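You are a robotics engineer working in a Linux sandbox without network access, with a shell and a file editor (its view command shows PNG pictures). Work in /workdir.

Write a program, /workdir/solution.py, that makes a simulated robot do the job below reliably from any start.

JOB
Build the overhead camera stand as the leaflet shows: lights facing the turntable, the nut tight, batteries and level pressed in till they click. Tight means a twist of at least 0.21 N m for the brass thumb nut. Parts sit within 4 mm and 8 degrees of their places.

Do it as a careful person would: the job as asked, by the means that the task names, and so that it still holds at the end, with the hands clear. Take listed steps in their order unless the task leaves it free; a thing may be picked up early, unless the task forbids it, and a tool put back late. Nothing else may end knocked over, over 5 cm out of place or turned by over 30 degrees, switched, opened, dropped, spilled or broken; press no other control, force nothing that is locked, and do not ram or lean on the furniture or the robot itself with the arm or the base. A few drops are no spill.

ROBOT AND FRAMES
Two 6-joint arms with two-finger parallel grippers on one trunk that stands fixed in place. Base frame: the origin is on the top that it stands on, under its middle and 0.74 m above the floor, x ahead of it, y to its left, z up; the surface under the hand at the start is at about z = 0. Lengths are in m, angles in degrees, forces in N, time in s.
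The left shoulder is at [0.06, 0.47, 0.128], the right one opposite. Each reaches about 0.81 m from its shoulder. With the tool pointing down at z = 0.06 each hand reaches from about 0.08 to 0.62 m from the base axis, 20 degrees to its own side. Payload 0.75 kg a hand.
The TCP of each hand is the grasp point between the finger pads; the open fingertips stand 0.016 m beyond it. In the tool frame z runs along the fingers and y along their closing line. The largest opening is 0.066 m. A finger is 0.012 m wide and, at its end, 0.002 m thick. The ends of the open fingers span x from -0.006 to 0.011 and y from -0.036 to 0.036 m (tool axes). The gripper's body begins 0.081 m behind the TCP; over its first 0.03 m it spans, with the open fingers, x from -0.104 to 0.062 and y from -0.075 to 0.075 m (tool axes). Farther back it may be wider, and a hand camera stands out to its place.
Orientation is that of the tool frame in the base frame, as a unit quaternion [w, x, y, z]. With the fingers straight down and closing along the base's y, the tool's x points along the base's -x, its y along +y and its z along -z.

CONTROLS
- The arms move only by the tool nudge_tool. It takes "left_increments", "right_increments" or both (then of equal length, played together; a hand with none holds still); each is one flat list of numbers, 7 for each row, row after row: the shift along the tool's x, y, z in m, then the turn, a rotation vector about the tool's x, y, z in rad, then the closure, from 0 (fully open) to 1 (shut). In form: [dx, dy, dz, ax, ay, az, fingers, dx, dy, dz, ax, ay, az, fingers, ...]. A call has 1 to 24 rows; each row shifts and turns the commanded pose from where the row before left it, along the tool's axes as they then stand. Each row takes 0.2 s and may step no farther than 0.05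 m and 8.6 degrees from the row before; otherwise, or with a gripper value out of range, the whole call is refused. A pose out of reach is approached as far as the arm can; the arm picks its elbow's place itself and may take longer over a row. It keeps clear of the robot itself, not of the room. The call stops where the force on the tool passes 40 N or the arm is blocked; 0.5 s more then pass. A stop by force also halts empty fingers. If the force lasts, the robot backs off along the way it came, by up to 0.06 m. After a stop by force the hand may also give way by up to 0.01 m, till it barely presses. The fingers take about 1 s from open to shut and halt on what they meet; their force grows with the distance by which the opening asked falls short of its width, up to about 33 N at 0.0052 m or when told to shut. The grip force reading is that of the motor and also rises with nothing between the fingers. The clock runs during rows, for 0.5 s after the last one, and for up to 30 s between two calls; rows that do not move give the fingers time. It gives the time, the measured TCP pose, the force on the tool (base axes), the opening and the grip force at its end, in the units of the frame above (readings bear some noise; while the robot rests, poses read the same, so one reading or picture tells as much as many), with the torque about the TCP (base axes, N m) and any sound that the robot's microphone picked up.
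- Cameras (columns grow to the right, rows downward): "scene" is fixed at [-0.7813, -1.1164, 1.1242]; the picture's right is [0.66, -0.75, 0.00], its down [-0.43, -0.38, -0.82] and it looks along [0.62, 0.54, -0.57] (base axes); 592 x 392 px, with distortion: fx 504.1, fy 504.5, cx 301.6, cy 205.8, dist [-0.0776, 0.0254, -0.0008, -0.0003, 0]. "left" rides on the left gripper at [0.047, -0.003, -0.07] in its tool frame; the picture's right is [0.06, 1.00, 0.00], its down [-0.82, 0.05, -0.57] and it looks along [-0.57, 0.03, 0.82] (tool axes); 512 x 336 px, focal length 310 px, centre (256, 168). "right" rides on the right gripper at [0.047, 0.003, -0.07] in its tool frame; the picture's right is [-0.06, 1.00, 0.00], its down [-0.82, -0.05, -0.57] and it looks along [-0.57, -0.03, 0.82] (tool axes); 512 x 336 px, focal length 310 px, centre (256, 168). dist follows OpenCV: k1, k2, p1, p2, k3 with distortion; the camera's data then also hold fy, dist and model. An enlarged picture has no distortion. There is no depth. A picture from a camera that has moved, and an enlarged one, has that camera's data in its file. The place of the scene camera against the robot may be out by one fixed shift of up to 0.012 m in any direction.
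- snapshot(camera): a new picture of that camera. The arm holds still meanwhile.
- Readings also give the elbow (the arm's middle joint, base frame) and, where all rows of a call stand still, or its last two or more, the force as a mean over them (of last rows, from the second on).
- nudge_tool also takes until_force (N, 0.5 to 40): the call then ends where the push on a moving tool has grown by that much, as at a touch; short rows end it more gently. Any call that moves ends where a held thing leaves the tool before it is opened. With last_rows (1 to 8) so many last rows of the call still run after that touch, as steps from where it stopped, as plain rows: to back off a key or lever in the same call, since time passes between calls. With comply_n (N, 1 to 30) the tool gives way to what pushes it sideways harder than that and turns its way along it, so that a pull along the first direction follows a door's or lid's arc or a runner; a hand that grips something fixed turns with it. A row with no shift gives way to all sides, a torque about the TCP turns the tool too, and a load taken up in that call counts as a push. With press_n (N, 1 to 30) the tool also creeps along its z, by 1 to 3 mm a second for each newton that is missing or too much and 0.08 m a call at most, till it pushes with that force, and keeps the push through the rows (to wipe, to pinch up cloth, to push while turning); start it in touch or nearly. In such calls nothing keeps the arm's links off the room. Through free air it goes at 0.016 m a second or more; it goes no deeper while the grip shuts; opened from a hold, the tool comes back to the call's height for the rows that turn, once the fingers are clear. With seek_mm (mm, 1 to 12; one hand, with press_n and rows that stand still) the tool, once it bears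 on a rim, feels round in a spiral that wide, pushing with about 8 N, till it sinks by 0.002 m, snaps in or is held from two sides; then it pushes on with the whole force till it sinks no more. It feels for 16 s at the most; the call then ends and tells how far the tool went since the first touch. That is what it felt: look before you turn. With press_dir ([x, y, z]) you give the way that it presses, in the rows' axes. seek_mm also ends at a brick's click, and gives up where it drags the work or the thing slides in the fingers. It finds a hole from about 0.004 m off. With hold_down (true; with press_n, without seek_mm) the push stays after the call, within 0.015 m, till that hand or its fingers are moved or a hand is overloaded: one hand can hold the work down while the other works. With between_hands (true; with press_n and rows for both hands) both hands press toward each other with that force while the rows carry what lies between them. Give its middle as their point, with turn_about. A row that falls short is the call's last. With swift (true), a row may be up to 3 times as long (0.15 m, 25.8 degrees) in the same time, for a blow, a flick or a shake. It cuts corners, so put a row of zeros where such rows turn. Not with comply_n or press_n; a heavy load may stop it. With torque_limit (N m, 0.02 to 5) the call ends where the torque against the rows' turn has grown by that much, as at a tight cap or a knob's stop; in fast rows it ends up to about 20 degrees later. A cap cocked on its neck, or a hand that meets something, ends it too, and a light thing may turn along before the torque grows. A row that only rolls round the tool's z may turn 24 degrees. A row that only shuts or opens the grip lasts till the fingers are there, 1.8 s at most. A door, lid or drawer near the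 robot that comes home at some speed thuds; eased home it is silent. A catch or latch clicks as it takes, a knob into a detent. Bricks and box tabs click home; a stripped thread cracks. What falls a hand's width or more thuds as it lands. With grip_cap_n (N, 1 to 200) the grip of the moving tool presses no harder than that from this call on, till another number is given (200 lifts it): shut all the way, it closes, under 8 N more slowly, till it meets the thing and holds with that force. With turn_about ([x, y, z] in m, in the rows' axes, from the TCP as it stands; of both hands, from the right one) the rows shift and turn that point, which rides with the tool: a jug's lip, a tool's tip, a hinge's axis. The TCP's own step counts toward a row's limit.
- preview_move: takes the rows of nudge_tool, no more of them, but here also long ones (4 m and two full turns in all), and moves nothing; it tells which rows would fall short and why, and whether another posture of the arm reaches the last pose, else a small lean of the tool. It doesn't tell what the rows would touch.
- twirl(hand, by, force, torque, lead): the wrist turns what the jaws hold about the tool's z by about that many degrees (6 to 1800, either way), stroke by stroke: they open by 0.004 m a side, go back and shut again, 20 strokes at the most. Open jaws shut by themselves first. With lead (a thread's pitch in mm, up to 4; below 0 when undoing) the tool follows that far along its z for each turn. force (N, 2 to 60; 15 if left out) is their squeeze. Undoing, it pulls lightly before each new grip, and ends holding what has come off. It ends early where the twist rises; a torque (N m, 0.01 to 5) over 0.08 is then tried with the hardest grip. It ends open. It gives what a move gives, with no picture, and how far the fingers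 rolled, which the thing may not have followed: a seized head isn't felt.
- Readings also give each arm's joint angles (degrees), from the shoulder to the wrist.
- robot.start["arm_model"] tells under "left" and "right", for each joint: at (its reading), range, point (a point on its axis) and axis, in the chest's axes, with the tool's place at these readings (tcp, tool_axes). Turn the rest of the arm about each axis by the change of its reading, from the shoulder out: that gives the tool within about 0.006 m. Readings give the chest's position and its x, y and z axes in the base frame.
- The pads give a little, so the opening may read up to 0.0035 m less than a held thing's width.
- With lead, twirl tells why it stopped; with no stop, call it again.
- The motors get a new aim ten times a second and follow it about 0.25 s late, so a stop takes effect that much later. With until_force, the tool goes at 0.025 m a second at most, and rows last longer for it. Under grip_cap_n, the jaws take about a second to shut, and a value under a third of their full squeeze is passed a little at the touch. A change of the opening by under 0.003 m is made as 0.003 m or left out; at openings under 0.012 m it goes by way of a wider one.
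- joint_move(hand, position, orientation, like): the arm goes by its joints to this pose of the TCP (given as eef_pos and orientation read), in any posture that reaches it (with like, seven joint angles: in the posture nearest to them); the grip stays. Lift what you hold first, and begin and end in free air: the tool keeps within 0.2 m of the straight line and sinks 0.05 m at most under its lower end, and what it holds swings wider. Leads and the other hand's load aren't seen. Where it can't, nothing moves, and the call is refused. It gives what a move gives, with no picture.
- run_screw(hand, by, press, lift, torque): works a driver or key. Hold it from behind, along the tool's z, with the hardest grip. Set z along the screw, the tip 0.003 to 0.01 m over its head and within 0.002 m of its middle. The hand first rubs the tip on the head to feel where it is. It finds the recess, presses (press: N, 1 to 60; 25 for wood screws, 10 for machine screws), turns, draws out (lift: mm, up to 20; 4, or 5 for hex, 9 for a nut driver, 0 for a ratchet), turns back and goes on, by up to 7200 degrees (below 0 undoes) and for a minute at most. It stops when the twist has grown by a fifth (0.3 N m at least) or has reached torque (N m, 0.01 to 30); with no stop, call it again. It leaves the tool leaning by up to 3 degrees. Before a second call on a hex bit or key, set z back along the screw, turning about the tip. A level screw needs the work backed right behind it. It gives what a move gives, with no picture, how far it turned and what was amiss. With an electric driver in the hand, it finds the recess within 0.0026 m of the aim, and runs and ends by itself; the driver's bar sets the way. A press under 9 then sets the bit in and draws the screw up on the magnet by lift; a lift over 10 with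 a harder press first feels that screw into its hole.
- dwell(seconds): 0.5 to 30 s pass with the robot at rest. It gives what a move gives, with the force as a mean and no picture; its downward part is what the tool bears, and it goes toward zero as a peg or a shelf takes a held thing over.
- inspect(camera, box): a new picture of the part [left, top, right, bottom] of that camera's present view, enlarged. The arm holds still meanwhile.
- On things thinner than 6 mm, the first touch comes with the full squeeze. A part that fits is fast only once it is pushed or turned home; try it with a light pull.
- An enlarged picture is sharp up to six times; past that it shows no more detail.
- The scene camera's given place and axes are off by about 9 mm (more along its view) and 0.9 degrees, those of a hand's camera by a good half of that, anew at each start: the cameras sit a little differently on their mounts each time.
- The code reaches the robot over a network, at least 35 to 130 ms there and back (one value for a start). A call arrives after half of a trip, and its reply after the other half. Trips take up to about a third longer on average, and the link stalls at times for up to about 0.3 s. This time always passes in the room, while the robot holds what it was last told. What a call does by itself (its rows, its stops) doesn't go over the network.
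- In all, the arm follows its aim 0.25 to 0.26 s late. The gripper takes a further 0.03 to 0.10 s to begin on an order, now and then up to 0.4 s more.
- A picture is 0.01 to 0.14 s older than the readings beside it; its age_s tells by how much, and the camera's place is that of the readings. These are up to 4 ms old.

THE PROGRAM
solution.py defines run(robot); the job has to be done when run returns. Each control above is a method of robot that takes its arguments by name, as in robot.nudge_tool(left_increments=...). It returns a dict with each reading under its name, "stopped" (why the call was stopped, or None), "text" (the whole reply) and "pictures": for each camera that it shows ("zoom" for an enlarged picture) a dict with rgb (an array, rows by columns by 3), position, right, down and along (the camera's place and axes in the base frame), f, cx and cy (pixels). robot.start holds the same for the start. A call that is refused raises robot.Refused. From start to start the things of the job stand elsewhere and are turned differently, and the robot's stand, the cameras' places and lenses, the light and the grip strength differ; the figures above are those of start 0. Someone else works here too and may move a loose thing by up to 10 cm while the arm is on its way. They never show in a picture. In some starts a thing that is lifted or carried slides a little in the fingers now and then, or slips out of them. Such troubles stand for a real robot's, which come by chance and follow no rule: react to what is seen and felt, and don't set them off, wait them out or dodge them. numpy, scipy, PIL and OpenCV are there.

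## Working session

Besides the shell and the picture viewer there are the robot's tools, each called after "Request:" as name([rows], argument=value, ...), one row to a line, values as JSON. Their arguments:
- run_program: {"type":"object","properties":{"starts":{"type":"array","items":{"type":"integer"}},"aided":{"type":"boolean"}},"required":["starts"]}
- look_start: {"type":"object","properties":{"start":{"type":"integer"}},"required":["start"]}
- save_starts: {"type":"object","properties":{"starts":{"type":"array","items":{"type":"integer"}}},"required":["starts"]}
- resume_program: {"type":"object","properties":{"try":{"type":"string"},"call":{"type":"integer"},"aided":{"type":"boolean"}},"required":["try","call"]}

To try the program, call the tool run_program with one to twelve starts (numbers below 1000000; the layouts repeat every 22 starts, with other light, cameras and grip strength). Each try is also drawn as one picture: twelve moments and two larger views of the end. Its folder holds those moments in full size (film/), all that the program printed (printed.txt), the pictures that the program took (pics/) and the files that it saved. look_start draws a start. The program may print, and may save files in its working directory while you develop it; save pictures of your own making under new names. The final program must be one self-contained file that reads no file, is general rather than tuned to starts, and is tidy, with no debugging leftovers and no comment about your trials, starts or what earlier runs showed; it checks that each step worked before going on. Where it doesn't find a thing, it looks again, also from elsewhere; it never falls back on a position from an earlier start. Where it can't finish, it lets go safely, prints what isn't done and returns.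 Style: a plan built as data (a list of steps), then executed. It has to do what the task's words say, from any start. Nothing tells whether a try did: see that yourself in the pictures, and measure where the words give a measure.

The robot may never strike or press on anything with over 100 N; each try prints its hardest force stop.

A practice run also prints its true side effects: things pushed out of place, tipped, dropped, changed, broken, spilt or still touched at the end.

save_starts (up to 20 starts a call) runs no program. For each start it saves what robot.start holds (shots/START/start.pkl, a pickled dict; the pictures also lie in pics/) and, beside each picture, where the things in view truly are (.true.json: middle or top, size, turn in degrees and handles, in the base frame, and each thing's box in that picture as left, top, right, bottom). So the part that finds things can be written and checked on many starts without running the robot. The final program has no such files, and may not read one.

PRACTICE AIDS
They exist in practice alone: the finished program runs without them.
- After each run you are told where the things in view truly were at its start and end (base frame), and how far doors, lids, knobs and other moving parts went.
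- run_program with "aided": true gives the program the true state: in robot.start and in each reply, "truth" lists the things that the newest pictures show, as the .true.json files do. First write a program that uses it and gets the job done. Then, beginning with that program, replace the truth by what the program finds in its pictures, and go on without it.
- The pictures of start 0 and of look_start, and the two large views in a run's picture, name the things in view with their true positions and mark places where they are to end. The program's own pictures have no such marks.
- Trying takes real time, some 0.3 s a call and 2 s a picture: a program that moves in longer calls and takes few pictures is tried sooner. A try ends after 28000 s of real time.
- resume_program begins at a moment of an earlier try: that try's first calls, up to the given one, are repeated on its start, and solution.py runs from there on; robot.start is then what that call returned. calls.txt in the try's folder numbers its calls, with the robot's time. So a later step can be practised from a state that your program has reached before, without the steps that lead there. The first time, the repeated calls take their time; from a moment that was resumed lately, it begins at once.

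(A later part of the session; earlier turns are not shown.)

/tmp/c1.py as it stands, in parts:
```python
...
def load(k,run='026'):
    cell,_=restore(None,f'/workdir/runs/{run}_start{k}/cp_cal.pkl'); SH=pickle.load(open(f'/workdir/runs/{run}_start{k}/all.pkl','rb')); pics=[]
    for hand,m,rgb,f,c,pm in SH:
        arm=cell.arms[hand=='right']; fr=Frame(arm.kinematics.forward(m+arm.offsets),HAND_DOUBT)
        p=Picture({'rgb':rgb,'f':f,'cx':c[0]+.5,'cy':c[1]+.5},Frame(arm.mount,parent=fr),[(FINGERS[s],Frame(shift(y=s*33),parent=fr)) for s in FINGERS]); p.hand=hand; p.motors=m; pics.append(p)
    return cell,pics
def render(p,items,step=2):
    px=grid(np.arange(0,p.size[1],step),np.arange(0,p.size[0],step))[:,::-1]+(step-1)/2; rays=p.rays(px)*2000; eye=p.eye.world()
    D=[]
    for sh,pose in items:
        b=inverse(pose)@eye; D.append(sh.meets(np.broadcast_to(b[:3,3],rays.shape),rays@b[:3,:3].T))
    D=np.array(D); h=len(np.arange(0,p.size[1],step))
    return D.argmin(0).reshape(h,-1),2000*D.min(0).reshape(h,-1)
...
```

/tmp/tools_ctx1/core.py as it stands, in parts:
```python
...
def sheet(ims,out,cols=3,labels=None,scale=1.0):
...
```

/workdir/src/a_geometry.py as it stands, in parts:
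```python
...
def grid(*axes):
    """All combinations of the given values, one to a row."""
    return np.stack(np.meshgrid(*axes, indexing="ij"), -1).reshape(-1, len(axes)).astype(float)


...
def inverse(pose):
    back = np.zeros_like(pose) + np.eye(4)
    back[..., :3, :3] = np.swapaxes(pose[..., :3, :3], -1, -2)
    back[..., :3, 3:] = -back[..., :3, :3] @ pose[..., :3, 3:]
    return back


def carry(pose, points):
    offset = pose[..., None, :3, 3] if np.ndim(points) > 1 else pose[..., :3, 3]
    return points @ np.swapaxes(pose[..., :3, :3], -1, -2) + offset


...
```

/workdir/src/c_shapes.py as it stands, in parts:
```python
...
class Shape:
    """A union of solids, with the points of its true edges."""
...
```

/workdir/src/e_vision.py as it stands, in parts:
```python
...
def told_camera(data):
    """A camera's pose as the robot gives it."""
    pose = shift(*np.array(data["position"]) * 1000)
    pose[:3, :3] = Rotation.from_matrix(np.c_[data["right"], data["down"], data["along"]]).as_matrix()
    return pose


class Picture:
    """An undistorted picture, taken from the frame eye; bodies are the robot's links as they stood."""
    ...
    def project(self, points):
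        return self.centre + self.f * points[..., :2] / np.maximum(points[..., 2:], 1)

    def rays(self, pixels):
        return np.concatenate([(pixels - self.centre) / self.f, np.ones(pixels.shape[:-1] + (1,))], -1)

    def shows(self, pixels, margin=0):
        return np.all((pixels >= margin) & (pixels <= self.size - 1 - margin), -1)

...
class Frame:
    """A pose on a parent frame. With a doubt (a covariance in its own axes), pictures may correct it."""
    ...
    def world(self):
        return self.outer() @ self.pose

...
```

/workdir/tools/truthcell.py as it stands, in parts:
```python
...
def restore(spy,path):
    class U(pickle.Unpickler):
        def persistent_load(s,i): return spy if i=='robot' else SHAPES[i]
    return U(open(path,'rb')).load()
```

```bash
cd /workdir; cat > /tmp/c2.py <<'E'
exec(open('/tmp/c1.py').read().split("if __name__")[0])
TABLE=Shape(box(4000,4000,(-100,0)),spacing=500); PLATE=Shape(BASE.shape.solids[0]); SOCK=Shape(*BASE.shape.solids[2:])
data={}; t=time.time()
def feats(rgb,ref):
    l=np.log(rgb+10.)-np.log(ref+10.); return np.stack([l.mean(-1),l[...,0]-l[...,2],l[...,1]-(l[...,0]+l[...,2])/2],-1)
def items_of(cell,p):
    it=[('table',TABLE,np.eye(4)),('robot',MAST,np.eye(4))]+[('robot',*f) for f in cell.feet.values()]+[('robot',s,f.world()) for s,f in p.bodies]
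    for th in cell.things:
        it+=[('plate',PLATE,th.world()),('socket',SOCK,th.world())] if th.kind is BASE else [(th.name,th.shape,th.world())]
    return it
def collect(cell,p,ref,tag):
    it=items_of(cell,p); lab,D=render(p,[i[1:] for i in it]); small=cv2.resize(p.rgb,lab.shape[::-1],interpolation=cv2.INTER_AREA).astype(float)
    px=grid(np.arange(0,p.size[1],2),np.arange(0,p.size[0],2))[:,::-1]+.5; X=carry(p.eye.world(),p.rays(px)*D.reshape(-1,1)).reshape(*lab.shape,3)
    for i,(n,_,_) in enumerate(it):
        m=cv2.erode((lab==i).astype(np.uint8),np.ones((3,3)))>0
        if n=='table': m&=(X[...,0]>0)&(X[...,0]<400)&(np.abs(X[...,1])<500)&(D<1999)
        if m.sum()>3:
            f=feats(small[m],ref); data.setdefault((n,tag),[]).append(f[np.random.permutation(len(f))[:150]])
refs={}
for k in range(10):
    cell,pics=restore(None,f'/tmp/fit{k}.pkl')
    for h in('left','right'):
        ps=[p for p in pics[:14] if p.hand==h]; meds=[]
        for p in ps[:5]:
            q=p.project(carry(inverse(p.eye.world()),np.c_[grid(np.arange(0,400,10),np.arange(-500,500,10)),np.zeros(4000)]))
            q=q[p.shows(q)&(q[:,1]<110)|p.shows(q)&(np.abs(q[:,0]-256)<90)].astype(int); meds.append(p.rgb[q[:,1],q[:,0]])
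        ref=np.median(np.concatenate(meds),0); refs[k,h]=ref; print(k,h,ref,[np.median(m,0)[1] for m in meds if len(m)])
        for p in ps: collect(cell,p,ref,'top')
print(time.time()-t)
for run in sorted(glob.glob('/workdir/runs/01[2348]_start*')+glob.glob('/workdir/runs/025_start*')):
    k=int(run.split('start')[1])
    if k>9: continue
    fs=sorted(glob.glob(run+'/see*.pkl'))
    for f in fs[1::2]:
        try: cell,pics,wanted,fresh=restore(None,f)
        except Exception as e: continue
        for p in pics:
            h=min(cell.arms,key=lambda a:np.abs(a.mount-p.eye.pose).sum()).hand; c2=copy(cell); c2.things=[t for t in cell.things]; n0={kk:len(v) for kk,v in data.items()}
            collect(c2,p,refs[k,h],'near')
data={k:np.concatenate(v) for k,v in data.items()}; pickle.dump((data,refs),open('/tmp/col.pkl','wb'))
for k in sorted(data): print('%-20s %-5s %6d'%(*k,len(data[k])),*[np.percentile(data[k][:,j],[5,25,50,75,95]).round(2) for j in range(3)])
E
OMP_NUM_THREADS=1 python /tmp/c2.py
```

```text
0 left [159. 145. 131.] [np.float64(141.0), np.float64(133.0), np.float64(135.0), np.float64(147.0), np.float64(160.0)]
0 right [163. 152. 131.] [np.float64(145.0), np.float64(129.0), np.float64(141.0), np.float64(152.0), np.float64(162.0)]
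1 left [181. 164. 142.] [np.float64(169.0), np.float64(159.0), np.float64(159.0), np.float64(165.0), np.float64(170.0)]
1 right [166. 168. 154.] [np.float64(180.0), np.float64(181.0), np.float64(173.0), np.float64(155.0), np.float64(169.0)]
2 left [159. 147. 135.] [np.float64(154.0), np.float64(136.0), np.float64(128.0), np.float64(150.0), np.float64(171.0)]
2 right [177. 166. 148.] [np.float64(145.0), np.float64(160.0), np.float64(153.0), np.float64(166.0), np.float64(182.0)]
3 left [167. 151. 138.] [np.float64(152.0), np.float64(135.0), np.float64(118.0), np.float64(159.0), np.float64(171.0)]
3 right [158. 150. 139.] [np.float64(152.0), np.float64(147.0), np.float64(140.0), np.float64(148.0), np.float64(161.0)]
4 left [158. 131. 109.] [np.float64(128.0), np.float64(102.0), np.float64(126.0), np.float64(135.5), np.float64(145.0)]
4 right [195. 182. 164.] [np.float64(175.0), np.float64(187.0), np.float64(176.0), np.float64(181.0), np.float64(190.0)]
5 left [175. 164. 144.] [np.float64(185.0), np.float64(161.0), np.float64(164.0), np.float64(156.0), np.float64(192.0)]
5 right [171. 161. 146.] [np.float64(159.0), np.float64(148.5), np.float64(155.0), np.float64(166.0), np.float64(174.0)]
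6 left [144. 139. 131.] [np.float64(117.0), np.float64(117.0), np.float64(154.0), np.float64(131.0), np.float64(153.0)]
6 right [164. 149. 133.] [np.float64(140.5), np.float64(140.0), np.float64(146.0), np.float64(153.0), np.float64(155.0)]
7 left [130. 121. 106.] [np.float64(109.0), np.float64(100.0), np.float64(114.0), np.float64(132.5), np.float64(126.0)]
7 right [172. 162. 141.] [np.float64(161.0), np.float64(140.0), np.float64(171.0), np.float64(153.0), np.float64(179.0)]
8 left [157. 146. 133.] [np.float64(137.0), np.float64(137.0), np.float64(134.0), np.float64(156.0), np.float64(157.0)]
8 right [150. 140. 125.] [np.float64(150.0), np.float64(144.0), np.float64(139.0), np.float64(131.0), np.float64(144.0)]
9 left [171. 163. 146.] [np.float64(151.5), np.float64(134.0), np.float64(149.0), np.float64(175.0), np.float64(193.0)]
9 right [173. 162. 144.] [np.float64(131.0), np.float64(128.0), np.float64(162.0), np.float64(173.0), np.float64(185.0)]
26.030311822891235
black bounce card    near     412 [-1.47 -1.41 -1.36 -1.22 -0.9 ] [-0.18 -0.15 -0.13 -0.1  -0.04] [-0.06 -0.04 -0.03 -0.01  0.02]
black bounce card    top     1952 [-1.4  -1.32 -1.24 -1.14 -0.97] [-0.15 -0.13 -0.11 -0.09 -0.03] [-0.06 -0.04 -0.03 -0.03 -0.01]
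brass thumb nut      near     858 [-1.27 -0.82 -0.71 -0.54 -0.07] [0.   0.2  0.83 0.99 1.13] [0.01 0.03 0.23 0.3  0.35]
brass thumb nut      top     1375 [-1.04 -0.66 -0.46 -0.02  0.41] [0.25 0.64 0.86 0.92 1.08] [0.17 0.24 0.27 0.29 0.33]
bubble level         near     437 [-0.83 -0.43 -0.18 -0.02  0.05] [0.01 0.02 0.09 0.53 0.64] [0.   0.02 0.13 0.52 0.57]
bubble level         top      473 [-0.79 -0.3  -0.18 -0.09  0.2 ] [0.11 0.33 0.46 0.52 0.6 ] [0.18 0.36 0.45 0.5  0.56]
camera arm           near    6490 [-1.44 -1.07 -0.84 -0.59 -0.33] [-1.   -0.89 -0.8  -0.65 -0.1 ] [-0.1  -0.07 -0.06 -0.04 -0.01]
camera arm           top     7489 [-0.86 -0.63 -0.5  -0.38 -0.19] [-0.98 -0.89 -0.78 -0.68 -0.54] [-0.09 -0.07 -0.06 -0.05 -0.02]
camera column        near    4132 [-0.95 -0.53 -0.35 -0.23  0.07] [-0.25 -0.16 -0.08 -0.01  0.32] [-0.05 -0.03 -0.01  0.    0.02]
camera column        top     3927 [-0.69 -0.44 -0.32 -0.21  0.18] [-0.16 -0.11  0.06  0.2   0.38] [-0.03 -0.02 -0.    0.01  0.03]
card rack            near    1731 [-0.95 -0.72 -0.57 -0.37 -0.19] [-0.08  0.34  0.41  0.46  0.5 ] [-0.01  0.02  0.04  0.05  0.06]
card rack            top     7090 [-0.8  -0.52 -0.39 -0.29 -0.16] [0.21 0.27 0.32 0.38 0.45] [-0.02 -0.    0.01  0.02  0.04]
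daylight diffuser    near    3730 [-0.98 -0.54 -0.42 -0.29  0.09] [-0.6  -0.54 -0.5  -0.36  0.36] [-0.04 -0.    0.01  0.02  0.04]
daylight diffuser    top     2477 [-0.92 -0.72 -0.59 -0.39 -0.14] [-0.54 -0.49 -0.46 -0.39 -0.29] [-0.03 -0.02 -0.    0.01  0.02]
light battery        near    3975 [-1.2  -0.92 -0.59 -0.41 -0.09] [-0.86 -0.72 -0.58 -0.38 -0.  ] [0.   0.13 0.21 0.25 0.31]
light battery        top     6363 [-0.64 -0.48 -0.38 -0.31 -0.14] [-0.86 -0.78 -0.72 -0.63 -0.49] [0.14 0.21 0.25 0.28 0.32]
light post           near    8914 [-1.02 -0.65 -0.47 -0.3   0.38] [-0.23 -0.17 -0.13 -0.04  0.33] [-0.04 -0.03 -0.01 -0.    0.02]
light post           top     1354 [-0.8  -0.6  -0.44 -0.02  0.42] [-0.17 -0.1   0.22  0.32  0.46] [-0.03 -0.02 -0.    0.01  0.04]
panel light          near   10094 [-1.42 -1.   -0.83 -0.51 -0.22] [0.01 0.62 0.84 0.95 1.08] [-0.13 -0.09 -0.06 -0.03  0.01]
panel light          top    10566 [-1.26 -0.8  -0.5  -0.34 -0.16] [0.32 0.7  0.85 0.98 1.14] [-0.12 -0.08 -0.06 -0.03  0.01]
plate                near   13189 [-0.85 -0.59 -0.46 -0.36 -0.18] [-0.24 -0.23 -0.22 -0.21 -0.19] [-0.05 -0.04 -0.03 -0.02 -0.01]
plate                top    13513 [-0.42 -0.33 -0.28 -0.23 -0.14] [-0.23 -0.22 -0.22 -0.21 -0.19] [-0.04 -0.04 -0.03 -0.03 -0.01]
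post block           near    3314 [-0.89 -0.73 -0.57 -0.4  -0.25] [0.26 0.35 0.4  0.44 0.6 ] [-0.03  0.01  0.02  0.03  0.05]
post block           top     6163 [-0.67 -0.49 -0.39 -0.3  -0.15] [0.28 0.34 0.39 0.42 0.48] [-0.    0.01  0.02  0.03  0.05]
robot                near   51346 [-1.61 -1.42 -1.29 -1.09 -0.52] [-0.21 -0.15 -0.12 -0.08 -0.02] [-0.06 -0.03 -0.02 -0.    0.02]
robot                top    63610 [-1.49 -1.3  -1.14 -0.86 -0.33] [-0.25 -0.16 -0.14 -0.11 -0.05] [-0.06 -0.04 -0.02 -0.01  0.01]
small camera         near    2044 [-1.63 -1.33 -1.18 -0.61  0.01] [-0.39 -0.19 -0.12 -0.06  0.01] [-0.05 -0.03 -0.01  0.01  0.02]
small camera         top     4776 [-1.19 -0.83 -0.63 -0.55 -0.16] [-0.45 -0.41 -0.33 -0.18 -0.08] [-0.04 -0.03 -0.03 -0.02 -0.  ]
socket               near   10420 [-1.8  -1.49 -1.33 -1.17 -0.79] [-0.26 -0.22 -0.19 -0.17 -0.12] [-0.07 -0.04 -0.03 -0.01  0.01]
socket               top     7201 [-1.84 -1.58 -1.22 -1.05 -0.78] [-0.25 -0.22 -0.2  -0.18 -0.14] [-0.07 -0.05 -0.04 -0.02 -0.  ]
table                near   15450 [-0.48 -0.17 -0.03  0.06  0.19] [-0.02 -0.    0.    0.01  0.02] [-0.01  0.    0.01  0.02  0.02]
table                top    18000 [-0.19 -0.02  0.06  0.12  0.2 ] [-0.01 -0.01  0.    0.01  0.02] [-0.01 -0.    0.    0.01  0.02]
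turntable            near    2666 [-1.04 -0.41 -0.17  0.03  0.18] [-0.11 -0.1  -0.08 -0.03  0.01] [-0.03 -0.01 -0.    0.01  0.02]
turntable            top     8201 [-0.19  0.07  0.19  0.26  0.34] [-0.12 -0.11 -0.1  -0.09 -0.05] [-0.03 -0.02 -0.02 -0.02 -0.  ]
white bounce card    near     605 [-0.87 -0.65 -0.35 -0.21 -0.09] [-0.11 -0.09 -0.06 -0.    0.43] [-0.03 -0.02 -0.01 -0.    0.03]
white bounce card    top     1881 [-0.77 -0.46 -0.22 -0.06  0.21] [-0.12 -0.09 -0.07 -0.02  0.04] [-0.03 -0.03 -0.02 -0.02 -0.01]
```

```bash
cd /workdir; cat > /tmp/c3.py <<'E'
exec(open('/tmp/c1.py').read().split("if __name__")[0])
cell,pics=restore(None,'/tmp/fit4.pkl'); ims=[p.rgb for p in pics[14:]]
st=pickle.load(open('/workdir/runs/026_start4/survey.pkl','rb'))[4]; ims.append(cv2.resize(st['pictures']['scene']['rgb'],(512,336)))
sheet(ims,'sv.png',5,None,0.7)
for k in range(10):
    T=pickle.load(open(f'/workdir/runs/026_start{k}/survey.pkl','rb'))[1]; print([t for t in T if 'leaf' in t['name']])
E
OMP_NUM_THREADS=1 python /tmp/c3.py; grep -rh -o '"name": "camera stand leaflet"[^}]*}' runs/00*/pics/*.true.json shots/*/pics/*.true.json 2>/dev/null | head -3
```

```text
[]
[]
[]
[]
[]
[]
[]
[]
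[]
[]
```

View /workdir/pics/sv.png

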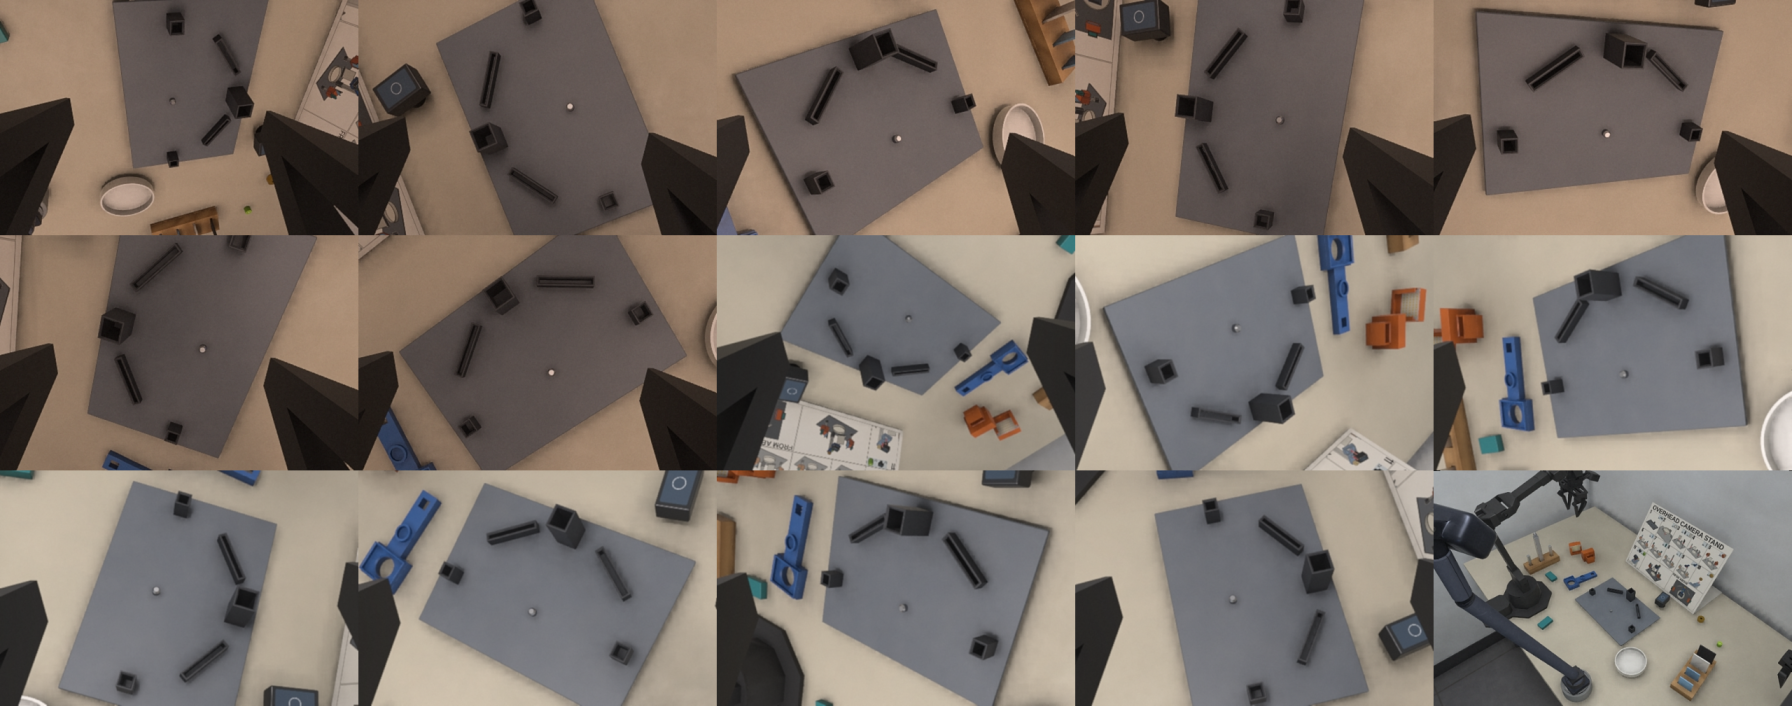

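```bash
cd /workdir; cat > /tmp/c3.py <<'E'
exec(open('/tmp/c1.py').read().split("if __name__")[0])
ims=[]
for k in (0,1,4,5,8,9):
    st=pickle.load(open(f'/workdir/runs/026_start{k}/survey.pkl','rb'))[4]; s=st['pictures']['scene']; p=Picture(s,Frame(told_camera(s)))
    T=pickle.load(open(f'/workdir/runs/026_start{k}/survey.pkl','rb'))[1]; b=[t for t in T if t['name']=='stand base'][0]['centre']
    u,v=p.project(carry(inverse(p.eye.pose),np.array([580,b[1]*1000,100]))).astype(int); im=np.pad(s['rgb'],((100,100),(100,100),(0,0)))[v:v+200,u-20:u+220]
    ims.append(cv2.resize(im,None,fx=2.2,fy=2.2,interpolation=cv2.INTER_CUBIC))
sheet(ims,'sv.png',3)
E
OMP_NUM_THREADS=1 python /tmp/c3.py; grep -rh -A0 -o 'camera stand leaflet[^;]*' runs/*/*.txt | sort | uniq | head
```

```text
(no output)
```

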